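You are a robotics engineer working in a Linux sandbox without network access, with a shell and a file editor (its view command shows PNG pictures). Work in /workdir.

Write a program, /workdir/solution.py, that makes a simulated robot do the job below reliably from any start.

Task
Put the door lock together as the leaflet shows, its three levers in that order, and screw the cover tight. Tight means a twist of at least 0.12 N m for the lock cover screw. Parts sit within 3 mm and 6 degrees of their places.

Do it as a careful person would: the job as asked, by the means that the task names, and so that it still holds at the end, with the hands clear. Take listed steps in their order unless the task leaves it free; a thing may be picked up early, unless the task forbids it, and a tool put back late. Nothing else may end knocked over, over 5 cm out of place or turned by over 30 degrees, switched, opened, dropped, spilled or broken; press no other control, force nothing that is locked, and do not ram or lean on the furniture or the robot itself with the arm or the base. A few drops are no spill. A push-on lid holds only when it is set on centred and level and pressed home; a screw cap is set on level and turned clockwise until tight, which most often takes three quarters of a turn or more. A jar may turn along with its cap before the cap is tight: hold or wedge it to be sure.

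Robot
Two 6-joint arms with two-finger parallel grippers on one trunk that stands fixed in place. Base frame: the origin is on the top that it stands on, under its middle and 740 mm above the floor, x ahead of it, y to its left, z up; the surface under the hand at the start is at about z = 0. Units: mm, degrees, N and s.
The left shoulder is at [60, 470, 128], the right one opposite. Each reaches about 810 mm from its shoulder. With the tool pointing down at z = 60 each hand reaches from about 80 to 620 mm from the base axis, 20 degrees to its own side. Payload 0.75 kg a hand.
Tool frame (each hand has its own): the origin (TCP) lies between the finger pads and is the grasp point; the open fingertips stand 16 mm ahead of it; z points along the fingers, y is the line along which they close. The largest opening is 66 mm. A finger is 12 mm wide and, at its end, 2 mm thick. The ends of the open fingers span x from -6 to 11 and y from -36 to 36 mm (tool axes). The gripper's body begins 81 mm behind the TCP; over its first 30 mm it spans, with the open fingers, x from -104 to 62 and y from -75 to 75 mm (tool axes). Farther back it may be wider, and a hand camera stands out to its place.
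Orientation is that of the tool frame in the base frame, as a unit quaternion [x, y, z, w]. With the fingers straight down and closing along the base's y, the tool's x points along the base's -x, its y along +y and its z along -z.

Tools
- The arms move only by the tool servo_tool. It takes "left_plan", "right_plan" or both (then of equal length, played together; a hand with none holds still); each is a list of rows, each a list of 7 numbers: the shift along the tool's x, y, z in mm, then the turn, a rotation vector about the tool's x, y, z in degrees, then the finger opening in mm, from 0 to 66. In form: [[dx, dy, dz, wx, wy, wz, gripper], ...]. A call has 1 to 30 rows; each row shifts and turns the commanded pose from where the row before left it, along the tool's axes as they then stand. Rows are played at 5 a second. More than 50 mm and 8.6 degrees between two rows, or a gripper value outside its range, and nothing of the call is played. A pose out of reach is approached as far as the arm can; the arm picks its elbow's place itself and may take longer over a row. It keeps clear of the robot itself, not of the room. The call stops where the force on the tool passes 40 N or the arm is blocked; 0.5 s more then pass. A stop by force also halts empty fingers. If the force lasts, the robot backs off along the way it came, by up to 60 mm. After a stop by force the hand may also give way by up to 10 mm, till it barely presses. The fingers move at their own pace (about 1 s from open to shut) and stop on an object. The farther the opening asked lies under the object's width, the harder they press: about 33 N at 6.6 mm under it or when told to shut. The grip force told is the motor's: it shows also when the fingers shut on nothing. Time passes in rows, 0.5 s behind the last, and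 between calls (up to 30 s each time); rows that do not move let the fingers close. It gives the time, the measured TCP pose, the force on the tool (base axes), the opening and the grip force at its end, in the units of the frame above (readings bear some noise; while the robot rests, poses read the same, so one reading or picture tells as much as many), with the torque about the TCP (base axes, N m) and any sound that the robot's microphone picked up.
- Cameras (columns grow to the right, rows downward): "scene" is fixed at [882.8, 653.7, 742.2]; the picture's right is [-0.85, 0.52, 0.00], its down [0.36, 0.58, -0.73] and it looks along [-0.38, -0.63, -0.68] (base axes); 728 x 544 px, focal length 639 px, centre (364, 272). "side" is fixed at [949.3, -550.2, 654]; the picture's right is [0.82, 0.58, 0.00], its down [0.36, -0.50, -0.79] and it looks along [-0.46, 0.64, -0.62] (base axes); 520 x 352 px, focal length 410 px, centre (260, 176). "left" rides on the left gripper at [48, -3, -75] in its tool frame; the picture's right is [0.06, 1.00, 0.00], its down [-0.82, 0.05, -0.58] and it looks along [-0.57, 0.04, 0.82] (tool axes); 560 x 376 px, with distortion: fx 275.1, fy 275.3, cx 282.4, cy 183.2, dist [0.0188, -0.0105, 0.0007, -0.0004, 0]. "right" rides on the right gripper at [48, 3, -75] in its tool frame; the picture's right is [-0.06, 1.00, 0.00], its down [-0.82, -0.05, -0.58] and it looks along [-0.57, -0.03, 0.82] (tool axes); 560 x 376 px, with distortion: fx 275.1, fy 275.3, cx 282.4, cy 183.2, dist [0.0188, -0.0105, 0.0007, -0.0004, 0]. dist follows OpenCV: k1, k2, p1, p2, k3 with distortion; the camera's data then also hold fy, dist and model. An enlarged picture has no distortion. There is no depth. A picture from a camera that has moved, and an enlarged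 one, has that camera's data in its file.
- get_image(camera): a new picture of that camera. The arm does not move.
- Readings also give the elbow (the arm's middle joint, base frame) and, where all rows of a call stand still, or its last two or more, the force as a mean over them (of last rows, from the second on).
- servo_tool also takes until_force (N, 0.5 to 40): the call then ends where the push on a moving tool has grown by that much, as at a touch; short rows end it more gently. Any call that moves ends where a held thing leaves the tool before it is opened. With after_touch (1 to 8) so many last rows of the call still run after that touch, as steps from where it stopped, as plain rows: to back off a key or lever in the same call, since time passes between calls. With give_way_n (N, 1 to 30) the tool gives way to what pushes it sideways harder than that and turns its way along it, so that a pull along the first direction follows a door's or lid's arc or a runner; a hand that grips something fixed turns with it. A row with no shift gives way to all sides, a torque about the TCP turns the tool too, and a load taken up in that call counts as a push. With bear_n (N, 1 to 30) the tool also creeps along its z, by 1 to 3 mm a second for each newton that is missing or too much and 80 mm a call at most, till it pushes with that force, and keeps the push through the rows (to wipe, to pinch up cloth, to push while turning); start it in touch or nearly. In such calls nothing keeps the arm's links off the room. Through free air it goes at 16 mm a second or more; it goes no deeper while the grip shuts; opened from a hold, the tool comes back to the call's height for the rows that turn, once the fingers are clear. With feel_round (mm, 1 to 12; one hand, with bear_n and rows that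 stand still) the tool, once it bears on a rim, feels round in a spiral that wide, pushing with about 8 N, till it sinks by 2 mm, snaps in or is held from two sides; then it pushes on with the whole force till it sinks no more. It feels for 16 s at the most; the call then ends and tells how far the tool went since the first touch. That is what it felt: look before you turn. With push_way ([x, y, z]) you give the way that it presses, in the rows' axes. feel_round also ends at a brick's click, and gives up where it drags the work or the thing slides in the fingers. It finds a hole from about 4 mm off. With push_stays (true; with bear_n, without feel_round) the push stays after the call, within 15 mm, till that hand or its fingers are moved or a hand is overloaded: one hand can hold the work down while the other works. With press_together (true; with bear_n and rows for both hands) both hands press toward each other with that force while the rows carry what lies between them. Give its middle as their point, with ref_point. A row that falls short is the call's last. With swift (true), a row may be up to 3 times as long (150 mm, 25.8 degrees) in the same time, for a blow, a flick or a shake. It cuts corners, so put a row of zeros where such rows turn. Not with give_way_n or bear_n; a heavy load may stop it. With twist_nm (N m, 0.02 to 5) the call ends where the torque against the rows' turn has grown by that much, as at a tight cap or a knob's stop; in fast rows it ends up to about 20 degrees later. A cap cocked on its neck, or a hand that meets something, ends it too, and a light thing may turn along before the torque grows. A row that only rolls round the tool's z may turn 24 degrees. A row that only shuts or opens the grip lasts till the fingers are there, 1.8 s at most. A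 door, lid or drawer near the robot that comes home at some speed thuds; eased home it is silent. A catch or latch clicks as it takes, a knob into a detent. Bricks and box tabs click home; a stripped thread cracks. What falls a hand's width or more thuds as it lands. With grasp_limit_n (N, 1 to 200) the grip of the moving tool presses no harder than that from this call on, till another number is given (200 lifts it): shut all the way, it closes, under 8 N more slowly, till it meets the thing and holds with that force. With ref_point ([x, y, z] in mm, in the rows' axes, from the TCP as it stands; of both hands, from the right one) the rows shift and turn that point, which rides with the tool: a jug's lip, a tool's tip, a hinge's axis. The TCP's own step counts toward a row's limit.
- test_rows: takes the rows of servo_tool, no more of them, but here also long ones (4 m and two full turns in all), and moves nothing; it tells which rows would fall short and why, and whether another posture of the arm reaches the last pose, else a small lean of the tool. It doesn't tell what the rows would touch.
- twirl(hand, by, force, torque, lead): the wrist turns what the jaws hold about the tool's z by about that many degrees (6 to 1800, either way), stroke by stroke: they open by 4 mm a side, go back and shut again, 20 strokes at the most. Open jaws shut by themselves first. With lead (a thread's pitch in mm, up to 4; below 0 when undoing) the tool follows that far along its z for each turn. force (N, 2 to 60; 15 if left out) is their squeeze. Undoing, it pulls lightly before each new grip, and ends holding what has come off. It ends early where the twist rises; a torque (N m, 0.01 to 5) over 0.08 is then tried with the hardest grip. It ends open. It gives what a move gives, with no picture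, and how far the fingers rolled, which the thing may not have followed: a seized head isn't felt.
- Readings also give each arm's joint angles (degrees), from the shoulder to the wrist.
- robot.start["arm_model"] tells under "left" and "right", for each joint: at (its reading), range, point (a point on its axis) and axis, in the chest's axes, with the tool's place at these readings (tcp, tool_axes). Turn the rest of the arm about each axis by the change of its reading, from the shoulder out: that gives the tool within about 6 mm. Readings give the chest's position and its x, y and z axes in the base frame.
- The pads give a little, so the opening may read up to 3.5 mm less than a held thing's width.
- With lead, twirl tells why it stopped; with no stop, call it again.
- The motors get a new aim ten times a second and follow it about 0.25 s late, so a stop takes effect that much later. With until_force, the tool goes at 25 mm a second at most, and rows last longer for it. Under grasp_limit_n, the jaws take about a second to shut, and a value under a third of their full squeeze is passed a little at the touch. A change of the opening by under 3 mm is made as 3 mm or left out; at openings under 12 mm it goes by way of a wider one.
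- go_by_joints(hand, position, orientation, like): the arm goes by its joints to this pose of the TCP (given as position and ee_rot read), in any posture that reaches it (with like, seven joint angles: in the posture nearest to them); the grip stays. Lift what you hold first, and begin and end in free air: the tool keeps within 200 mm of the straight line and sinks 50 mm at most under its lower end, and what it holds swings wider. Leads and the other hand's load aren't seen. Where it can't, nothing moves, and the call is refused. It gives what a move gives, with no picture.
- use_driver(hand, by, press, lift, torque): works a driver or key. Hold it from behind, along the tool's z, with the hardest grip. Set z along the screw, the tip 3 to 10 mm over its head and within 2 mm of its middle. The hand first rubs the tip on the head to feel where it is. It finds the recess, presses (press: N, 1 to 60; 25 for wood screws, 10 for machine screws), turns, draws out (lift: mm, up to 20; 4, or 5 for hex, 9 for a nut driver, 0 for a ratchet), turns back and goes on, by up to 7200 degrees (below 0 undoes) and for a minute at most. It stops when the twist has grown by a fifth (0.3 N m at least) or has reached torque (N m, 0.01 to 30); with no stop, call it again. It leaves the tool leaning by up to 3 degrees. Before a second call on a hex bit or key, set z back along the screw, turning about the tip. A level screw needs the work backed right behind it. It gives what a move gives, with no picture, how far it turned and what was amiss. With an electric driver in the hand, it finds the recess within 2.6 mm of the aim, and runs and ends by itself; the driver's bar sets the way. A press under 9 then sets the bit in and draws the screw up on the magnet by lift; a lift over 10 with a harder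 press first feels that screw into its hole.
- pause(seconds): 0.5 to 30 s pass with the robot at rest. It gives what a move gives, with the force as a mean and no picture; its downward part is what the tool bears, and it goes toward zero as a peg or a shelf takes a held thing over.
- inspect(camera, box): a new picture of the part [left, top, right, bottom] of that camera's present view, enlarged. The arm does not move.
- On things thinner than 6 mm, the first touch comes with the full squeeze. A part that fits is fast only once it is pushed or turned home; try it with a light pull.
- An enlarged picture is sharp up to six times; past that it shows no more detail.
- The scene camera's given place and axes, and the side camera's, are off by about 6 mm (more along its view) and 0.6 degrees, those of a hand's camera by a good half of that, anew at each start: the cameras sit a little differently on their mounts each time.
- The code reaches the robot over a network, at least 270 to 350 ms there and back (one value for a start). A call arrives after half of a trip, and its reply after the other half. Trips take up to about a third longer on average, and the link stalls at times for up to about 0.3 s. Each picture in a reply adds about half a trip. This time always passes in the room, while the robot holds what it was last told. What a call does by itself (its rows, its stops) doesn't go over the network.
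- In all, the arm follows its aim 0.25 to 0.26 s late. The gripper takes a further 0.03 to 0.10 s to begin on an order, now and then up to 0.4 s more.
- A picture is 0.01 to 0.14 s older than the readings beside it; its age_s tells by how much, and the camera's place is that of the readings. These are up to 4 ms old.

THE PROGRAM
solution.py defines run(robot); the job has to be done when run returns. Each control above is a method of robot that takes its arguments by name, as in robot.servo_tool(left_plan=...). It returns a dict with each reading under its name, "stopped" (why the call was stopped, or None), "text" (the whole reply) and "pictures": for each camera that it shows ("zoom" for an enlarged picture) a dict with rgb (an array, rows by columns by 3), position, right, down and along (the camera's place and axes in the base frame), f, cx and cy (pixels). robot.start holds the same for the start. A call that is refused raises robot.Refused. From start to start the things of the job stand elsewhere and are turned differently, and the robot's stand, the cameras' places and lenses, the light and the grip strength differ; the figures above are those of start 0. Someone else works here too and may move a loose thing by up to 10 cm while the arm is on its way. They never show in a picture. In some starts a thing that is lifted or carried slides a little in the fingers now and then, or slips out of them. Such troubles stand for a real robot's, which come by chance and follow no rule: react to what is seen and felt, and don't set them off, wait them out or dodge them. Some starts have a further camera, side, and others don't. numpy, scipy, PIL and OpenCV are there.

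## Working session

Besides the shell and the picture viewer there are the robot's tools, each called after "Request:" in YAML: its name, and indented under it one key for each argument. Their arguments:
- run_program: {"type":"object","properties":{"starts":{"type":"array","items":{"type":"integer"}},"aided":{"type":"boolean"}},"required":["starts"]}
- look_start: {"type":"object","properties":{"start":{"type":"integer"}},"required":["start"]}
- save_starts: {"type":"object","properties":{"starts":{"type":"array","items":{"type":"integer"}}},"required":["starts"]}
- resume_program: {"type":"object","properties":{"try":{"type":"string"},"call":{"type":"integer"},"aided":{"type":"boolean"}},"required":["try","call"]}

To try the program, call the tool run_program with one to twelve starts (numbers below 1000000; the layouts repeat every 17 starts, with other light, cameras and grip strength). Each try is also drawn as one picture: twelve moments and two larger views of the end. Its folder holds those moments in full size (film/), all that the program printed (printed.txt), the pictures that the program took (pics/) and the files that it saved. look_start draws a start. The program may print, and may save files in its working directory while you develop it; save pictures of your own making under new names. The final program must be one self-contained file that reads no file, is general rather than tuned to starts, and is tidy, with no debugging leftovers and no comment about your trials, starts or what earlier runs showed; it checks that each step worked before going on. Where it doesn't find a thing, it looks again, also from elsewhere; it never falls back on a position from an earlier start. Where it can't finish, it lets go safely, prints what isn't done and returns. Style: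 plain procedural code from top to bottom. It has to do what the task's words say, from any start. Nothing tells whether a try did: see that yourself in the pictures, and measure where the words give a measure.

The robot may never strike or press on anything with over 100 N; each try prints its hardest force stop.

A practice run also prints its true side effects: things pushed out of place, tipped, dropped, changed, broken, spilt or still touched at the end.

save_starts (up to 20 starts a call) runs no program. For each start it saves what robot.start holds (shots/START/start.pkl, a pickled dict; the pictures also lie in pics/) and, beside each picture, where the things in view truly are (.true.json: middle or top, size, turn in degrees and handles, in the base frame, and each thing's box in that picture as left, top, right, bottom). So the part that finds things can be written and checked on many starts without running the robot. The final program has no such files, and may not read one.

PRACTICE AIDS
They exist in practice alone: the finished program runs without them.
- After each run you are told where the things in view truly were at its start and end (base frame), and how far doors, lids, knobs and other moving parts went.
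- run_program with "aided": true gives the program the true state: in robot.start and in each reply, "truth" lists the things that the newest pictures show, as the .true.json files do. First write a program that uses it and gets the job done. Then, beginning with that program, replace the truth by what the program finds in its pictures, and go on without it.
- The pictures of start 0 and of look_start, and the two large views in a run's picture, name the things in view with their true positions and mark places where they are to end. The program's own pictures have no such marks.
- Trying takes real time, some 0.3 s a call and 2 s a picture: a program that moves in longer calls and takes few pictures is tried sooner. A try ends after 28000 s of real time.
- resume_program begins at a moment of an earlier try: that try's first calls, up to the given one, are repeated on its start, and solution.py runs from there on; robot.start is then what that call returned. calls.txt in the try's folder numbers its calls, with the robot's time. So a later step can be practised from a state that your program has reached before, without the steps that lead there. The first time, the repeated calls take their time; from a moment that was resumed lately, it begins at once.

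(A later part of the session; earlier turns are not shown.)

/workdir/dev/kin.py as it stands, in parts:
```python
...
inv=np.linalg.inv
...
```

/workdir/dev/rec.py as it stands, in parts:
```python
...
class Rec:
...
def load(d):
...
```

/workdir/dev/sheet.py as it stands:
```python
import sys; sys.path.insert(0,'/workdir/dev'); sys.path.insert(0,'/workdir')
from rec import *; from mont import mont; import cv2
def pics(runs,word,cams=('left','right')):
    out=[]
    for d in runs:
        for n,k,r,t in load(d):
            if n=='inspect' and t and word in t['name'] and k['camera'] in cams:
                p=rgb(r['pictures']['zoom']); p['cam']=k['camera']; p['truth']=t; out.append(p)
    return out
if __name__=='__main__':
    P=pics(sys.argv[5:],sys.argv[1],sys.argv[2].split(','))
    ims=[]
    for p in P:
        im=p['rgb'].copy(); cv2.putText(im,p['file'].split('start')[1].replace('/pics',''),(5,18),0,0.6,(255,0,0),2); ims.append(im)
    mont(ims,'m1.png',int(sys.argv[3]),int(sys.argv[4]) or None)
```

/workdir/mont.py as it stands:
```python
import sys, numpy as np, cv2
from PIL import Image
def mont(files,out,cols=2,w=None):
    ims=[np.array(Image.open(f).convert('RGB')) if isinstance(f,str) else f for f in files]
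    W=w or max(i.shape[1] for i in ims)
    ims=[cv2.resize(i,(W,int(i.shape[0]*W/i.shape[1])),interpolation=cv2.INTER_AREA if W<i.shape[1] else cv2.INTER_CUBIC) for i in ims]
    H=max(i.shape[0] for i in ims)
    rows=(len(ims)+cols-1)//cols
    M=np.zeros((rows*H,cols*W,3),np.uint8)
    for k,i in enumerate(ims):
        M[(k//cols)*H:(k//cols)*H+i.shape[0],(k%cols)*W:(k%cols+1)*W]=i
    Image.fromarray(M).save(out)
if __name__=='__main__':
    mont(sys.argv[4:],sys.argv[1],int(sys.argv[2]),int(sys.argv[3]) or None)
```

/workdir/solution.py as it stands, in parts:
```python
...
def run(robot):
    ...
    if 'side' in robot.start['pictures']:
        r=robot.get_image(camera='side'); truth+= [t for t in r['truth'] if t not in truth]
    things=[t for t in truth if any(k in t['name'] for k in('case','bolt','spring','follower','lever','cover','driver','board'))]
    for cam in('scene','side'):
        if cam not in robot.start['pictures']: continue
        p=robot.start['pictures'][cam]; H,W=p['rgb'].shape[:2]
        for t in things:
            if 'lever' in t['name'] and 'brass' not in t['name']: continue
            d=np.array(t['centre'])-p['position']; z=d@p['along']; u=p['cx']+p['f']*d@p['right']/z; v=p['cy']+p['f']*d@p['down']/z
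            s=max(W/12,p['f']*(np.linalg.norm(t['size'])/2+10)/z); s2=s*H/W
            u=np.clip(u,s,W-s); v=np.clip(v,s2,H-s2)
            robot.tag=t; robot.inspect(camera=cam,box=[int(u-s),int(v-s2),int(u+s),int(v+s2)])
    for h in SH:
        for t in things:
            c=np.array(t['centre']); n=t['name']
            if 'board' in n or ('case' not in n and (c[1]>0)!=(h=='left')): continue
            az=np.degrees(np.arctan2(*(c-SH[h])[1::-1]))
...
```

View /workdir/m1.png

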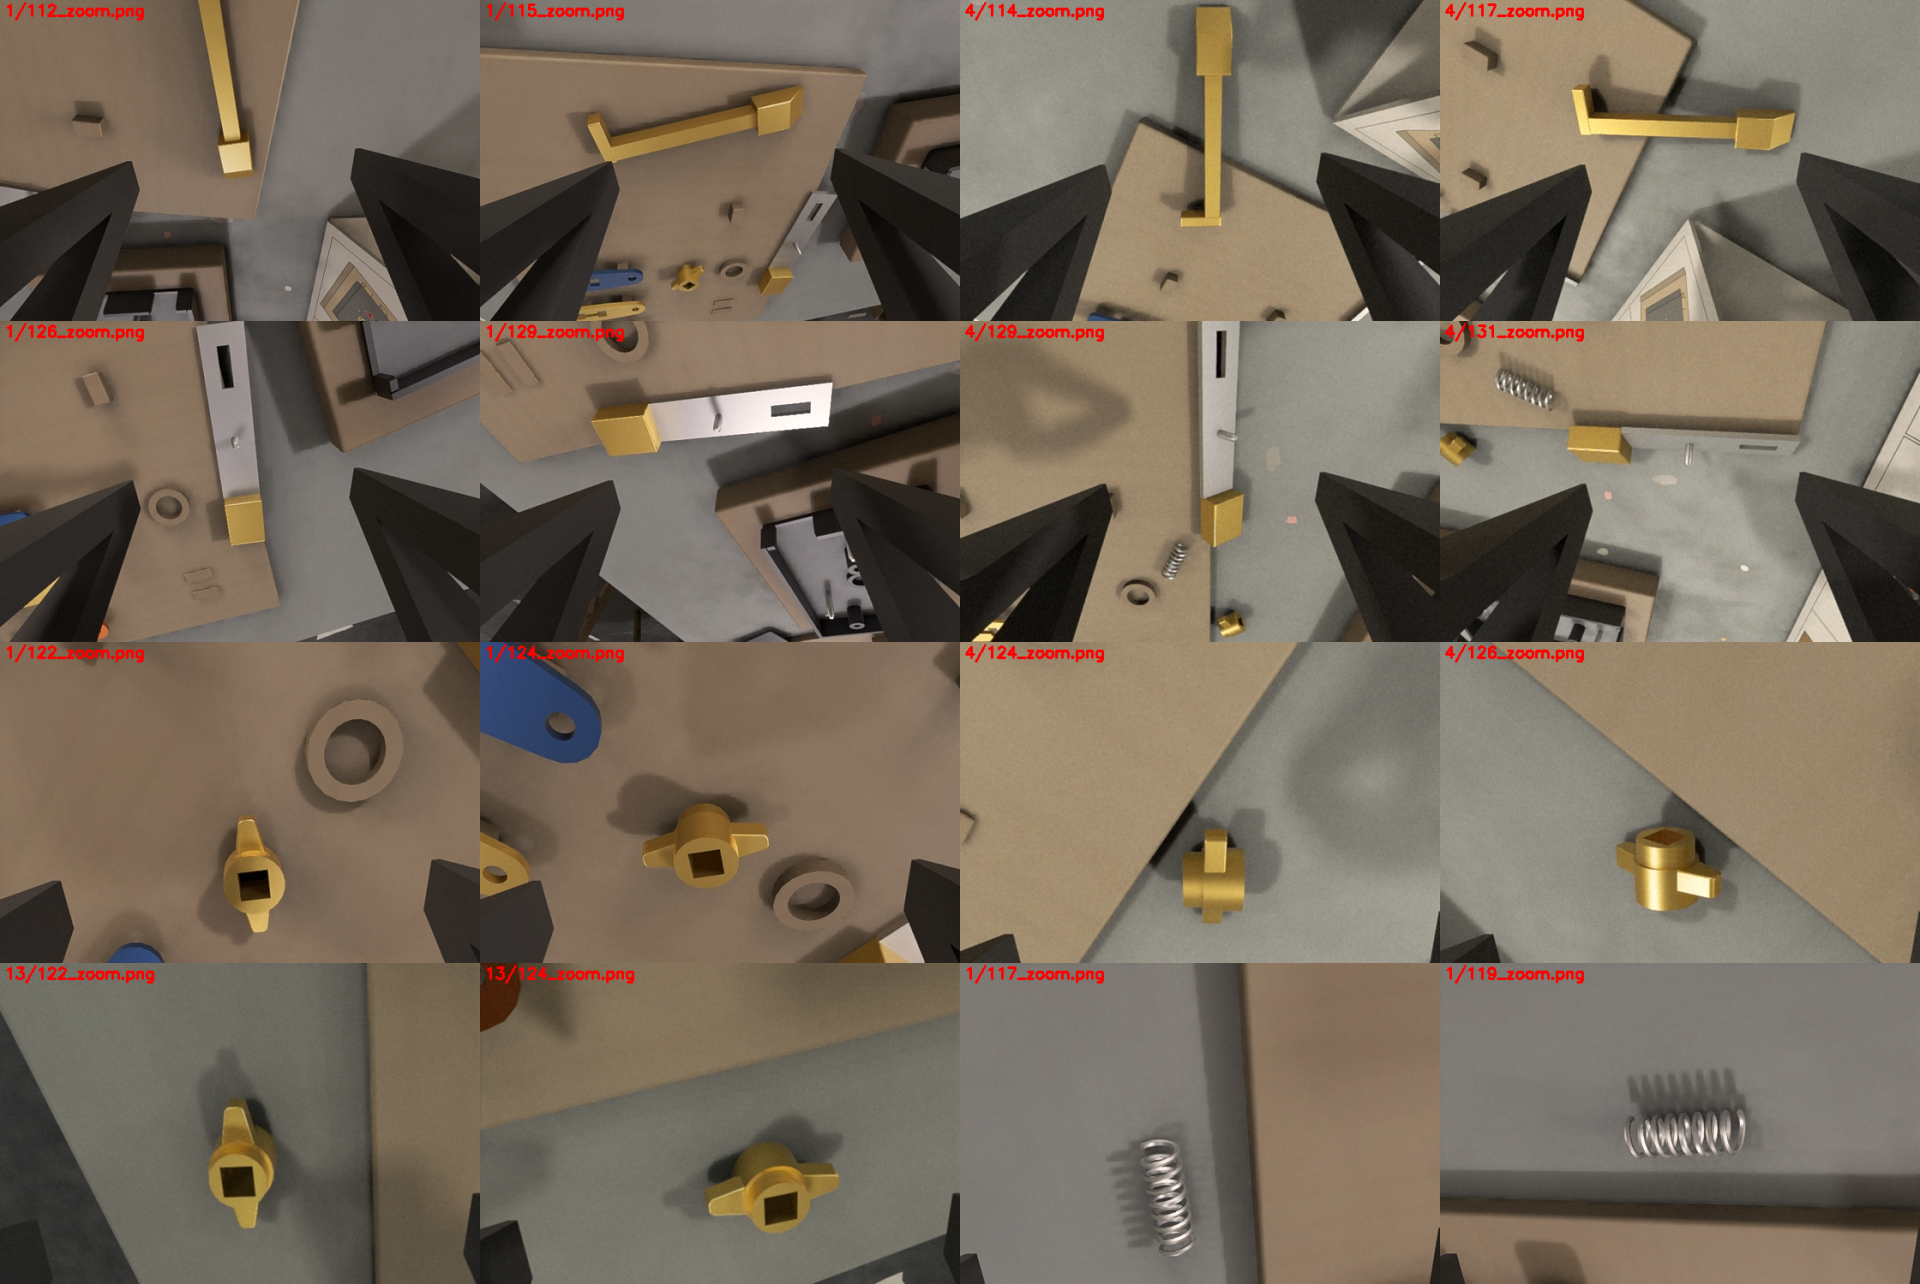

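View /workdir/m2.png

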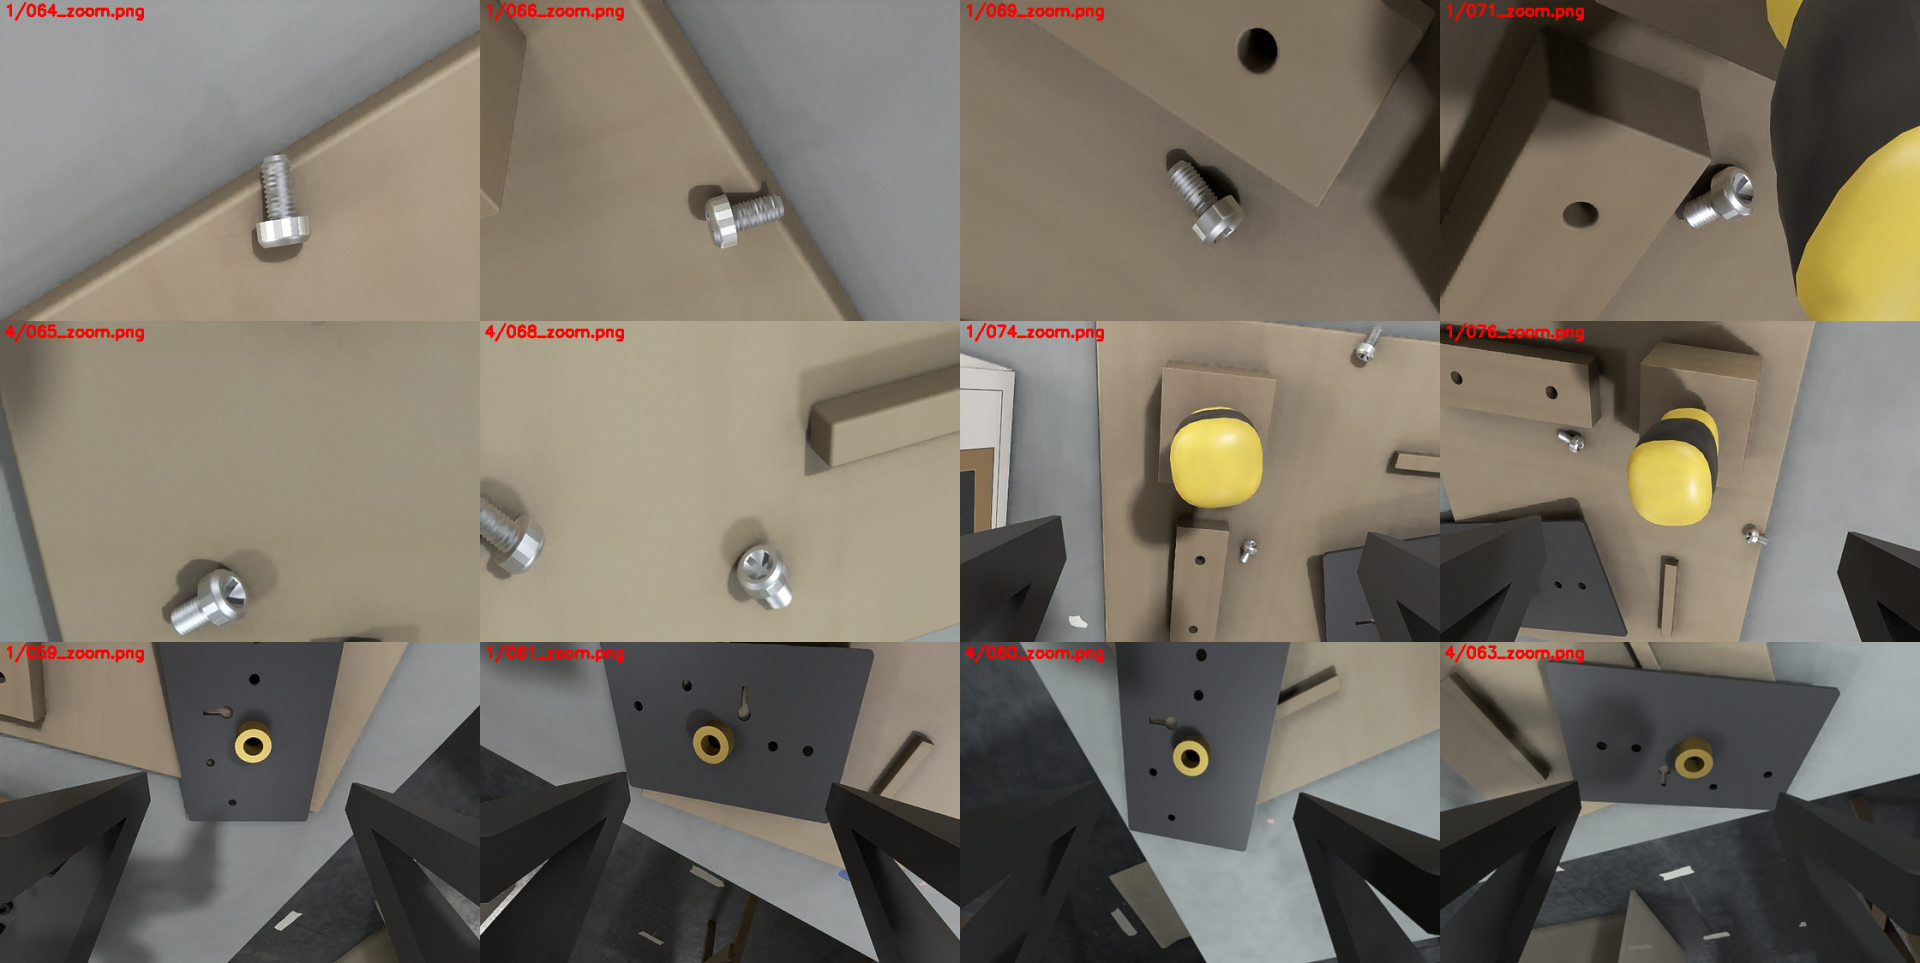

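```bash
cd /workdir
cat > src/10_geometry.py <<'EOF'
import itertools

import cv2
import numpy as np
from numpy.linalg import inv, norm
from scipy.spatial import ConvexHull
from scipy.spatial.transform import Rotation

# ---------------------------------------------------------------- frames (mm, degrees)


def frame(R=None, p=(0, 0, 0)):
    T = np.eye(4)
    T[:3, 3] = p
    if R is not None:
        T[:3, :3] = R
    return T


def turn(vector):
    return frame(cv2.Rodrigues(np.radians(np.asarray(vector, float)))[0])


def turn_of(T):
    return Rotation.from_matrix(T[:3, :3]).as_rotvec(degrees=True)


def shift(x, y, z):
    return frame(None, (x, y, z))


def rx(a):
    return turn((a, 0, 0))


def ry(a):
    return turn((0, a, 0))


def rz(a):
    return turn((0, 0, a))


def apply(T, points):
    return np.asarray(points, float) @ T[:3, :3].T + T[:3, 3]


def unit(v):
    v = np.asarray(v, float)
    return v / np.maximum(norm(v, axis=-1, keepdims=True), 1e-12)


def wrap(a):
    return (a + 180) % 360 - 180


def heading(v):
    return np.degrees(np.arctan2(v[1], v[0]))


def angle(a, b):
    return np.degrees(np.arccos(np.clip(unit(a) @ unit(b), -1, 1)))


def nudged(T, step):
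    """T shifted by step[:3] and turned about its own origin by step[3:], both in the outer axes."""
    return frame(turn(step[3:])[:3, :3] @ T[:3, :3], T[:3, 3] + step[:3])


def gap(A, B):
    """The step that nudges A into B."""
    return np.r_[B[:3, 3] - A[:3, 3], turn_of(B[:3, :3] @ A[:3, :3].T)]


def near(A, B, mm, degrees):
    step = gap(A, B)
    return norm(step[:3]) <= mm and norm(step[3:]) <= degrees


def swing(a, b):
    """The least turn that takes direction a into direction b."""
    axis = np.cross(unit(a), unit(b))
    if norm(axis) < 1e-9:
        axis = np.cross(unit(a), (0.6, 0.8, 0.01))
    return turn(unit(axis) * angle(a, b))


def level(T):
    return rz(heading(T[:3, 0])) + shift(*T[:3, 3]) - np.eye(4)


DOWN = ry(180)
UP = np.array([0.0, 0.0, 1.0])

EOF
cat > src/20_solids.py <<'EOF'
# ---------------------------------------------------------------- shapes as convex solids and their edges


def prism(outline, z0, z1):
    return np.array([(x, y, z) for z in (z0, z1) for x, y in outline], float)


def box(x0, x1, y0, y1, z0, z1):
    return prism([(x0, y0), (x1, y0), (x1, y1), (x0, y1)], z0, z1)


def circle(x, y, r, n=24):
    return [(x + r * np.cos(a), y + r * np.sin(a)) for a in np.arange(n) * 2 * np.pi / n]


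def lathe(x, y, *rings, n=24):
    """A convex round body from (radius, height) pairs."""
    return np.array([(*p, z) for r, z in rings for p in circle(x, y, r, n)])


def rod(x, y, r, z0, z1):
    return lathe(x, y, (r, z0), (r, z1))


def rim(outline, z, facing=1):
    """The outline of a hole or mark on a level face."""
    return np.array([(x, y, z) for x, y in outline], float), UP * facing


def planes_of(points):
    equations = ConvexHull(points).equations
    return equations[np.unique(equations.round(4), axis=0, return_index=True)[1]]


def depth_in(solids, points):
    """How deep each point lies in the union of the solids; below zero outside."""
    return np.max([-(points @ s[:, :3].T + s[:, 3]).max(-1) for s in solids], axis=0)


def shape(bodies, rims=(), spacing=1.5):
    """Solids, and samples along every edge that can show in a picture."""
    corners = np.vstack(list(bodies) + [points for points, _ in rims])
    lines, base = [], 0
    for body in bodies:
        hull = ConvexHull(body)
        for i, neighbours in enumerate(hull.neighbors):
            for k, j in enumerate(neighbours):
                a, b = hull.equations[i, :3], hull.equations[j, :3]
                if i < j and a @ b < 0.9998:
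                    lines.append((*(np.delete(hull.simplices[i], k) + base), a, b, True))
        base += len(body)
    for points, facing in rims:
        lines += [(base + i, base + (i + 1) % len(points), facing, facing, False) for i in range(len(points))]
        base += len(points)
    samples = []
    for i, j, a, b, solid in lines:
        n = max(1, round(norm(corners[j] - corners[i]) / spacing))
        samples += [(i, j, (k + 0.5) / n, a, b, solid) for k in range(n)]
    i, j, part, a, b, solid = (np.array(column) for column in zip(*samples))
    along = corners[j] - corners[i]
    points = corners[i] + along * part[:, None]
    weight = norm(along, axis=1) / np.maximum(1, np.round(norm(along, axis=1) / spacing))
    solids = [planes_of(body) for body in bodies]
    around = np.radians(np.arange(16) * 22.5 + 11)[:, None, None]
    probes = points + 0.1 * (np.cos(around) * a + np.sin(around) * np.cross(unit(along), a))
    filled = (depth_in(solids, probes) > 0).sum(0)
    smooth = solid & ((a * b).sum(1) > 0.85)
    keep = ~solid | (smooth & (filled <= 8)) | (~smooth & (filled != 8) & (filled < 15))
    edges = dict(points=points, along=unit(along), a=a, b=b, smooth=smooth, weight=weight, i=i, j=j, part=part)
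    balls = [(body.mean(0), norm(body - body.mean(0), axis=1).max()) for body in bodies]
    return dict({key: value[keep] for key, value in edges.items()}, solids=solids, balls=balls, corners=corners,
                bodies=bodies)


def hidden(model, points, eye, grown=-0.06):
    """Which points the model hides from the eye; all in the model's frame."""
    rays = eye - points
    lengths = np.maximum((rays * rays).sum(1), 1e-9)
    out = np.zeros(len(points), bool)
    for planes, (middle, radius) in zip(model["solids"], model["balls"]):
        t = np.clip(((middle - points) * rays).sum(1) / lengths, 0, 1)
        close = np.flatnonzero(~out & (norm(points + t[:, None] * rays - middle, axis=1) < radius + max(grown, 0)))
        if len(close):
            rate = rays[close] @ planes[:, :3].T
            rate[np.abs(rate) < 1e-9] = 1e-9
            t = (grown - points[close] @ planes[:, :3].T - planes[:, 3]) / rate
            out[close] = np.where(rate < 0, t, 0).max(1).clip(0) < np.where(rate > 0, t, 1).min(1).clip(None, 1)
    return out

EOF
cat > src/40_fit.py <<'EOF'
# ---------------------------------------------------------------- fitting shapes to pictures


def view_of(picture):
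    """A picture without distortion, with its camera's pose."""
    axes = np.column_stack([picture["right"], picture["down"], picture["along"]])
    pose = frame(Rotation.from_matrix(axes).as_matrix(), picture["position"])
    rgb = picture["rgb"]
    tone = np.log(cv2.GaussianBlur(rgb.astype(np.float32), (0, 0), 0.7) + 22)
    mix = np.array([[0.33, 0.34, 0.33], [1.0, -1.0, 0.0], [0.5, 0.5, -1.0]], np.float32)
    return dict(rgb=rgb, tone=cv2.transform(tone, mix), pose=pose, told=pose, f=picture["f"],
                centre=np.array([picture["cx"], picture["cy"]]) - 0.5, size=np.array(rgb.shape[1::-1]), blinds=[])


def project(view, points):
    local = (np.asarray(points, float) - view["pose"][:3, 3]) @ view["pose"][:3, :3]
    return view["centre"] + view["f"] * local[..., :2] / np.maximum(local[..., 2:], 1)


def rays_of(view, pixels):
    flat = (np.asarray(pixels, float) - view["centre"]) / view["f"]
    return np.concatenate([flat, np.ones_like(flat[..., :1])], -1) @ view["pose"][:3, :3].T


def on_plane(view, pixels, z):
    rays, eye = rays_of(view, pixels), view["pose"][:3, 3]
    return eye + rays * ((z - eye[2]) / np.minimum(rays[..., 2:], -1e-3))


def inside(view, pixels, margin=3):
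    return ((pixels > margin) & (pixels < view["size"] - 1 - margin)).all(-1)


def sample(image, pixels):
    grid = pixels.reshape(len(pixels), -1, 2).astype(np.float32)
    out = cv2.remap(image, grid[..., 0], grid[..., 1], cv2.INTER_LINEAR, borderMode=cv2.BORDER_REPLICATE)
    return out.reshape(pixels.shape[:-1] + image.shape[2:])


def facing(model, eye):
    """The samples on a sharp edge that faces the eye, or on a round body's outline."""
    rays = eye - model["points"]
    a, b = (rays * model["a"]).sum(1) > 0, (rays * model["b"]).sum(1) > 0
    return np.flatnonzero(np.where(model["smooth"], a != b, a | b))


def showing(model, T, view, others=()):
    """The model's edge samples that the view sees, past its fingers and the other (model, pose) pairs."""
    eye = view["pose"][:3, 3]
    local_eye = apply(inv(T), eye)
    seen = facing(model, local_eye)
    seen = seen[inside(view, project(view, apply(T, model["points"][seen])))]
    seen = seen[~hidden(model, model["points"][seen], local_eye)]
    blinds = [(other, view["pose"] @ pose, 0.5) for other, pose in view["blinds"]]
    for other, pose, grown in blinds + [(other, pose, -0.1) for other, pose in others]:
        back = inv(pose)
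        seen = seen[~hidden(other, apply(back @ T, model["points"][seen]), apply(back, eye), grown)]
    return seen


def edge_geometry(model, T, view, seen):
    """Pixels and normals of the samples, and how a nudge of T moves them along their normals."""
    points = apply(T, model["points"][seen])
    pixels = project(view, points)
    run = project(view, points + 0.1 * model["along"][seen] @ T[:3, :3].T) - pixels
    normals = unit(run[:, ::-1] * (1, -1))
    R = view["pose"][:3, :3]
    depth = np.maximum((points - view["pose"][:3, 3]) @ R[:, 2], 1)
    slope = np.column_stack([normals * view["f"], -((pixels - view["centre"]) * normals).sum(1)]) / depth[:, None] @ R.T
    jacobian = np.hstack([slope, np.radians(np.cross(points - T[:3, 3], slope))])
    return pixels, normals, jacobian, model["weight"][seen] * norm(run, axis=1) * 10


def edge_profiles(view, pixels, normals, reach):
    """Edge strength along each normal, at whole pixel steps from -reach to reach."""
    steps = np.arange(-reach - 1, reach + 2)[None, :, None]
    line = pixels[:, None] + steps * normals[:, None]
    side = (normals[:, ::-1] * (1, -1))[:, None]
    rows = [sample(view["tone"], line + k * side) for k in (-1.5, 0, 1.5)]
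    mean = sum(rows) / 3
    across = norm(mean[:, 2:] - mean[:, :-2], axis=2)
    return np.maximum(across - 0.5 * norm(rows[2] - rows[0], axis=2)[:, 1:-1], 0)


def edge_offsets(view, pixels, normals, spread):
    """How far along its normal each sample's edge lies, and how clear that edge is (0 to 1)."""
    reach = int(2.2 * spread + 2)
    strength = edge_profiles(view, pixels, normals, reach)
    low, mid, high = strength[:, :-2], strength[:, 1:-1], strength[:, 2:]
    offsets = np.arange(1 - reach, reach) + 0.5 * (high - low) / np.maximum(2 * mid - low - high, 1e-6)
    clear = np.where((mid >= low) & (mid > high), mid ** 2 / (mid ** 2 + 0.09 ** 2), 0)
    best = np.argmax(clear * np.sqrt(mid) * np.exp(-0.5 * np.minimum(offsets / spread, 9) ** 2), axis=1)
    rows = np.arange(len(pixels))
    return offsets[rows, best].clip(-reach, reach), clear[rows, best]


def support(model, T, view, others=(), slack=1.3):
    """The share of the visible edges that the picture confirms, and their length in pixels."""
    seen = showing(model, T, view, others)
    if len(seen) < 4:
        return 0.0, 0.0
    pixels, normals, _, length = edge_geometry(model, T, view, seen)
    offsets, clear = edge_offsets(view, pixels, normals, slack)
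    return float(length @ (clear * np.exp(-0.5 * (offsets / slack) ** 2)) / length.sum()), float(length.sum())


def stiffness(mm, degrees):
    return np.diag(1 / np.r_[np.ones(3) * mm, np.ones(3) * degrees] ** 2)


def fit(model, T, views, prior, spread, others=(), anchor=None):
    """Draw the model onto the edges in the views. spread is the first search width in mm; prior ties T to anchor.

    Returns the pose and the information that the pictures hold about it."""
    anchor = T if anchor is None else anchor
    scales = [view["f"] / norm(view["pose"][:3, 3] - T[:3, 3]) for view in views]
    widths = [max(spread * max(scales), 1.0)]
    while widths[-1] > 1.0:
        widths.append(max(widths[-1] / 1.6, 1.0))
    info, checked = np.zeros((6, 6)), None
    for width in widths + [1.0]:
        if checked is None or not near(T, checked, 1.0, 2.0):
            checked, visible = T, [showing(model, T, view, others) for view in views]
        rows = []
        for view, seen, scale in zip(views, visible, scales):
            own = max(width * scale / max(scales), 1.0)
            seen = seen[::1 + int(len(seen) * own / 2500)]
            if len(seen) > 3:
                pixels, normals, jacobian, length = edge_geometry(model, T, view, seen)
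                offsets, clear = edge_offsets(view, pixels, normals, own)
                rows.append((jacobian / own, offsets / own, clear * np.minimum(length / 6, 1)))
        if not rows:
            break
        jacobian, offsets, weight = (np.concatenate(column) for column in zip(*rows))
        step, pull = np.zeros(6), gap(T, anchor)
        for soft in (1.5, 1.0, 0.7, 0.6):
            robust = weight / (1 + ((offsets - jacobian @ step) / soft) ** 2) ** 2
            info = jacobian.T @ (jacobian * robust[:, None])
            step = np.linalg.solve(info + prior, jacobian.T @ (offsets * robust) + prior @ pull)
        T = nudged(T, step)
    return T, info

EOF
cat > dev/load.py <<'EOF'
"""Development only: runs the source pieces in one namespace."""
import glob,sys
sys.path.insert(0,'/workdir/dev'); sys.path.insert(0,'/workdir')
for _f in sorted(glob.glob('/workdir/src/*.py')): exec(compile(open(_f).read(),_f,'exec'))
from PIL import Image
from mont import mont
import rec
np.set_printoptions(precision=2,suppress=True,linewidth=170)
def draw(view,items,k=1,others=(),im=None,crop=None):
    im=cv2.resize(view['rgb'],None,fx=k,fy=k,interpolation=cv2.INTER_CUBIC) if im is None else im
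    allp=[]
    for n,(m,T) in enumerate(items):
        s=showing(m,T,view,others); px=(project(view,apply(T,m['points'][s]))+.5)*k-.5; allp.append(px)
        for p in px: cv2.circle(im,(int(p[0]*16),int(p[1]*16)),10,[(255,0,0),(0,255,0),(0,255,255),(255,0,255)][n%4],-1,cv2.LINE_AA,4)
    if crop and len(np.vstack(allp)):
        p=np.vstack(allp); c=(p.min(0)+p.max(0))/2; s=max((p.max(0)-p.min(0))*[1,1.33])/2+crop
        im=cv2.getRectSubPix(im,(int(2*s),int(1.5*s)),tuple(map(float,c)))
    return im
def ortho(view,T,z,xr,yr,k,grid=10):
    xs=np.arange(xr[0],xr[1],1/k); ys=np.arange(yr[1],yr[0],-1/k); X,Y=np.meshgrid(xs,ys)
    px=project(view,apply(T,np.stack([X,Y,0*X+z],-1))).astype(np.float32)
    im=cv2.remap(view['rgb'],px[...,0],px[...,1],cv2.INTER_CUBIC)
    im=(255*(im/255.)**.7).astype(np.uint8)
    for x in np.arange(np.ceil(xr[0]/grid)*grid,xr[1],grid):
        cv2.putText(im,'%d'%x,(int((x-xr[0])*k)-8,12),0,.4,(255,0,0),1)
        for y in np.arange(np.ceil(yr[0]/grid)*grid,yr[1],grid):
            cv2.drawMarker(im,(int(round((x-xr[0])*k)),int(round((yr[1]-y)*k))),(255,0,0),0,5,1)
    for y in np.arange(np.ceil(yr[0]/grid)*grid,yr[1],grid): cv2.putText(im,'%d'%y,(0,int((yr[1]-y)*k)+4),0,.4,(255,0,0),1)
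    return im
def truth_pose(t): return shift(t['centre'][0],t['centre'][1],0)@rz(t['yaw'])
EOF
python3 - <<'EOF'
import sys; sys.path.insert(0,'dev')
from load import *
from sheet import pics
R=['runs/006_start1','runs/006_start4','runs/006_start6','runs/006_start13']
P=pics(R,'case',('scene',))
m=shape([box(-95,95,-70,70,0,22),box(-73,73,-47,-44,22,44),box(-73,73,44,47,22,44),box(70,73,-47,47,22,44)])
ims=[]
for p in P:
    v=view_of(p); T=truth_pose(p['truth'])
    T,_=fit(m,T,[v],stiffness(20,1.5),10)
    print(gap(truth_pose(p['truth']),T),support(m,T,v))
    ims.append(draw(v,[(m,T)],2,crop=10))
mont(ims,'m1.png',2,950)
EOF
```

```text
[-3.68  1.41 -0.7   0.25  0.74 -0.36] (0.3762717997852382, 5514.843968229292)
[ -3.8    3.31 -18.54   1.23  -0.19  -0.01] (0.5712889073751902, 5419.676983917721)
[-13.54  -6.48  -4.15  -0.09   0.09   0.01] (0.4742708812480691, 4927.5731662971175)
[ 6.71  0.18  1.76 -0.94 -1.3  -0.28] (0.34563896660675814, 5585.096430947999)
```

View /workdir/m1.png

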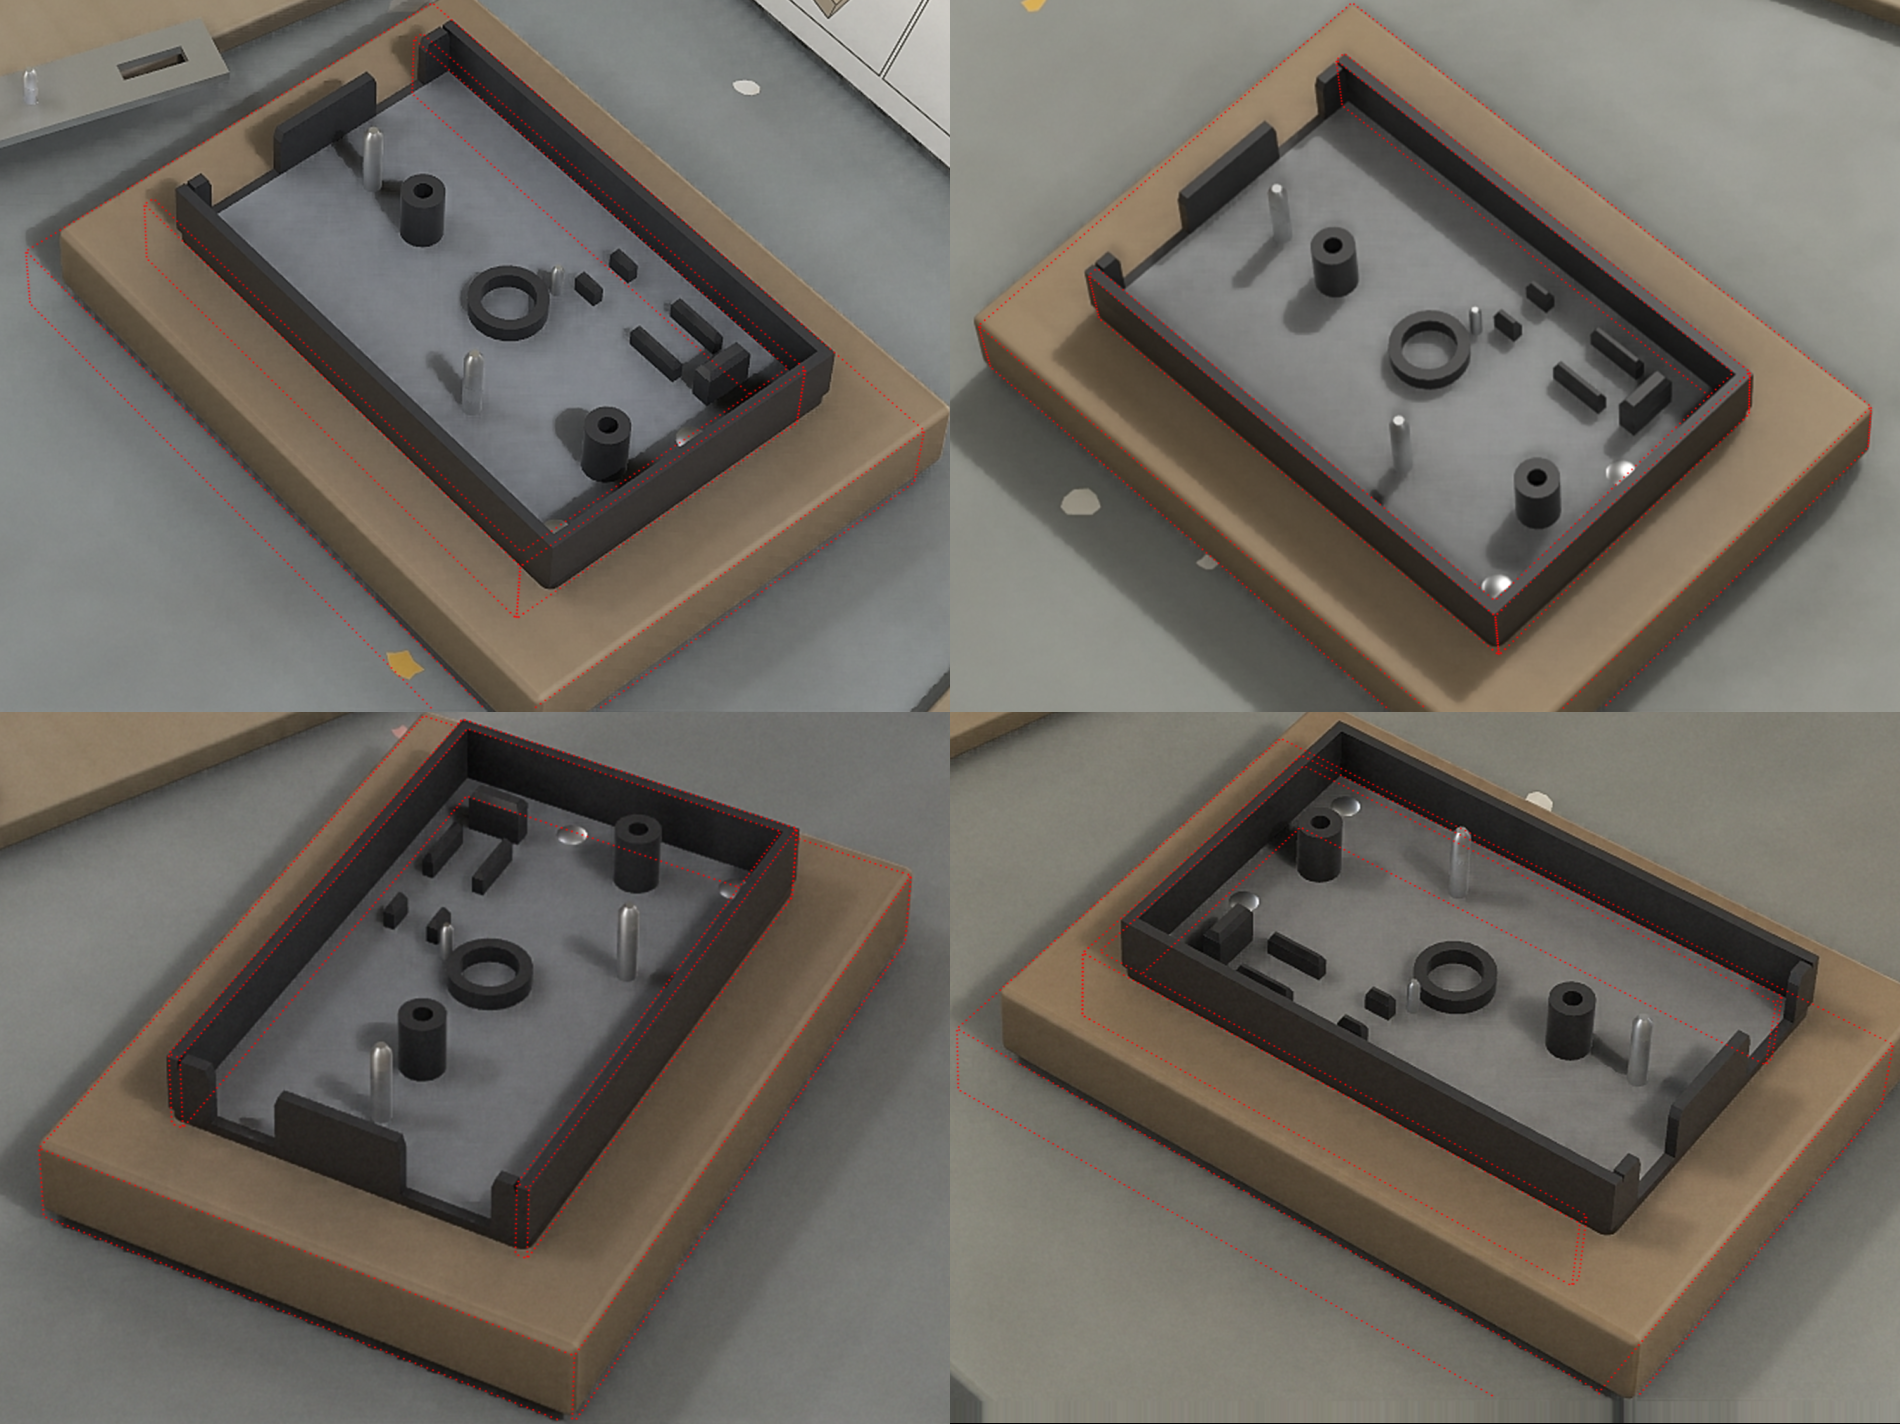

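```bash
cd /workdir; cat > src/45_search.py <<'EOF'
# ---------------------------------------------------------------- searching a level plane


def flatten(view, middle, reach, grain):
    """The picture laid onto the level plane through middle, with maps of its edges in eight directions."""
    n = int(reach / grain)
    steps = np.arange(-n, n + 1) * grain
    x, y = np.meshgrid(middle[0] + steps, middle[1] + steps)
    pixels = project(view, np.stack([x, y, np.full_like(x, middle[2])], -1))
    blur = 0.4 * grain * view["f"] / norm(view["pose"][:3, 3] - middle)
    tone = sample(cv2.GaussianBlur(view["tone"], (0, 0), max(blur, 0.3)), pixels)
    valid = inside(view, pixels) & (sample(open_sight(view), pixels) > 0.99)
    valid = cv2.erode(valid.astype(np.uint8), np.ones((3, 3))) > 0
    gx, gy = (cv2.Sobel(tone, cv2.CV_32F, k, 1 - k, scale=0.25) for k in (1, 0))
    xx, xy, yy = ((a * b).sum(2) for a, b in ((gx, gx), (gx, gy), (gy, gy)))
    power, way = np.hypot(xx - yy, 2 * xy), np.arctan2(2 * xy, xx - yy)
    clear = power / (power + 0.13 ** 2) * valid
    maps = np.array([cv2.GaussianBlur(cv2.dilate(clear * np.cos(way - k * np.pi / 4).clip(0) ** 2, np.ones((2, 2))),
                                      (0, 0), 0.7) for k in range(8)], np.float32)
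    maps -= 0.6 * np.array([cv2.blur(m, (9, 9)) for m in maps])
    maps[:, ~valid] = 0.12
    return dict(view=view, middle=np.asarray(middle, float), n=n, grain=grain, maps=maps, tone=tone, valid=valid)


def open_sight(view):
    """1 where the picture is not covered by the camera's own fingers."""
    if "open" not in view:
        view["open"] = np.ones(view["rgb"].shape[:2], np.float32)
        for model, pose in view["blinds"]:
            for body in model["bodies"]:
                outline = cv2.convexHull(project(view, apply(view["pose"] @ pose, body)).round().astype(np.int32))
                cv2.fillConvexPoly(view["open"], outline, 0)
        view["open"] = cv2.erode(view["open"], np.ones((7, 7)))
    return view["open"]


def cells_of(flat, points):
    eye = flat["view"]["pose"][:3, 3]
    cast = eye + (points - eye) * ((flat["middle"][2] - eye[2]) / (points[:, 2:] - eye[2]))
    return (cast[:, :2] - flat["middle"][:2]) / flat["grain"] + flat["n"]


def sweep(flat, model, poses, reach, paint=None, keep=4):
    """Slide the model over the plane in each of the poses; the best distinct (score, pose) pairs.

    paint is (points of the model, map of how well each cell's colour suits them)."""
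    r = int(reach / flat["grain"])
    pad = r + flat["n"]
    maps = np.pad(flat["maps"], ((0, 0), (pad, pad), (pad, pad)), constant_values=0.12)
    colour = np.pad(paint[1].astype(np.float32), pad) if paint else None
    eye, found = flat["view"]["pose"][:3, 3], []
    for T in poses:
        local_eye = apply(inv(T), eye)
        seen = facing(model, local_eye)
        total = np.cumsum(model["weight"][seen])
        seen = seen[np.unique(np.searchsorted(total, (np.arange(260) + 0.5) / 260 * total[-1]))]
        seen = seen[~hidden(model, model["points"][seen], local_eye)]
        cells = cells_of(flat, apply(T, model["points"][seen]))
        run = cells_of(flat, apply(T, model["points"][seen] + 0.1 * model["along"][seen])) - cells
        bins = np.round(np.arctan2(run[:, 0], -run[:, 1]) / (np.pi / 8)).astype(int) % 8
        score = np.zeros((2 * r + 1, 2 * r + 1), np.float32)
        for k, (i, j) in zip(bins, (cells + 0.5).round().astype(int).clip(-flat["n"], 3 * flat["n"]) % 10 ** 6 if False else
                             (cells + 0.5).round().astype(int).clip(0, 2 * flat["n"]) + pad - r):
            score += maps[k, j:j + 2 * r + 1, i:i + 2 * r + 1]
        score /= max(len(seen), 1)
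        if paint:
            for i, j in cells_of(flat, apply(T, paint[0])).round().astype(int).clip(0, 2 * flat["n"]) + pad - r:
                score += colour[j:j + 2 * r + 1, i:i + 2 * r + 1] / len(paint[0])
        for _ in range(min(keep, 3)):
            _, best, _, (i, j) = cv2.minMaxLoc(score)
            found.append((best, shift((i - r) * flat["grain"], (j - r) * flat["grain"], 0) @ T))
            cv2.circle(score, (i, j), 5, -9, -1)
    return distinct(found, keep, 3 * flat["grain"], 14)


def distinct(found, keep, mm, degrees):
    out = []
    for item in sorted(found, key=lambda item: -item[0]):
        if not any(near(item[1], other[1], mm, degrees) for other in out):
            out.append(item)
            if len(out) == keep:
                break
    return out

EOF
python3 - <<'EOF'
s=open('/workdir/src/45_search.py').read()
a=s.index("        for k, (i, j) in zip(bins"); b=s.index("            score += maps[k")
s=s[:a]+'''        for k, (i, j) in zip(bins, (cells + 0.5).round().astype(int).clip(0, 2 * flat["n"]) + pad - r):\n'''+s[b:]
open('/workdir/src/45_search.py','w').write(s)
EOF
python3 - <<'EOF'
import sys; sys.path.insert(0,'dev')
from load import *
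from sheet import pics
import time
R=['runs/006_start1','runs/006_start4','runs/006_start6','runs/006_start13']
P=pics(R,'case',('scene',))
m=shape([box(-95,95,-70,70,2,22),box(-73,73,-47,-44,25,44),box(-73,73,44,47,25,44),box(70,73,-47,47,25,44),box(-73,73,-47,47,22,25)])
ims=[]
for p in P:
    v=view_of(p); T=truth_pose(p['truth']); t=time.time()
    fl=flatten(v,T[:3,3]+[0,0,30],170,1.5)
    c=sweep(fl,m,[T@rz(a) for a in(-2,0,2)],30)
    T,_=fit(m,c[0][1],[v],stiffness(20,1.5),2)
    print(gap(truth_pose(p['truth']),T),support(m,T,v),[round(x[0],2) for x in c],time.time()-t)
    if 'start4' in p['file'] or 'start6' in p['file']: ims+=[ortho(v,T,25,(-80,80),(-55,55),6),ortho(v,T,44,(-80,80),(-55,55),6)]
mont(ims,'m1.png',2)
EOF
```

```text
[-19.59  -5.09 -11.01  -0.39   1.84  -0.03] (0.5508167169726872, 5699.384398858752) [0.46, 0.35, 0.33, 0.3] 0.05462145805358887
[ -2.47   0.6  -13.69   0.72  -0.08  -0.03] (0.5482686202369366, 5616.992338140026) [0.37, 0.27, 0.27] 0.04241180419921875
[-14.78  -6.26  -3.06   0.01   1.21  -0.3 ] (0.44696159447663264, 5424.7294652968885) [0.39, 0.27, 0.27] 0.04507017135620117
[-10.83  -2.62   1.34  -0.76  -0.21  -0.58] (0.4691454148103965, 6041.752236714974) [0.41, 0.3, 0.29, 0.21] 0.04477548599243164
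```

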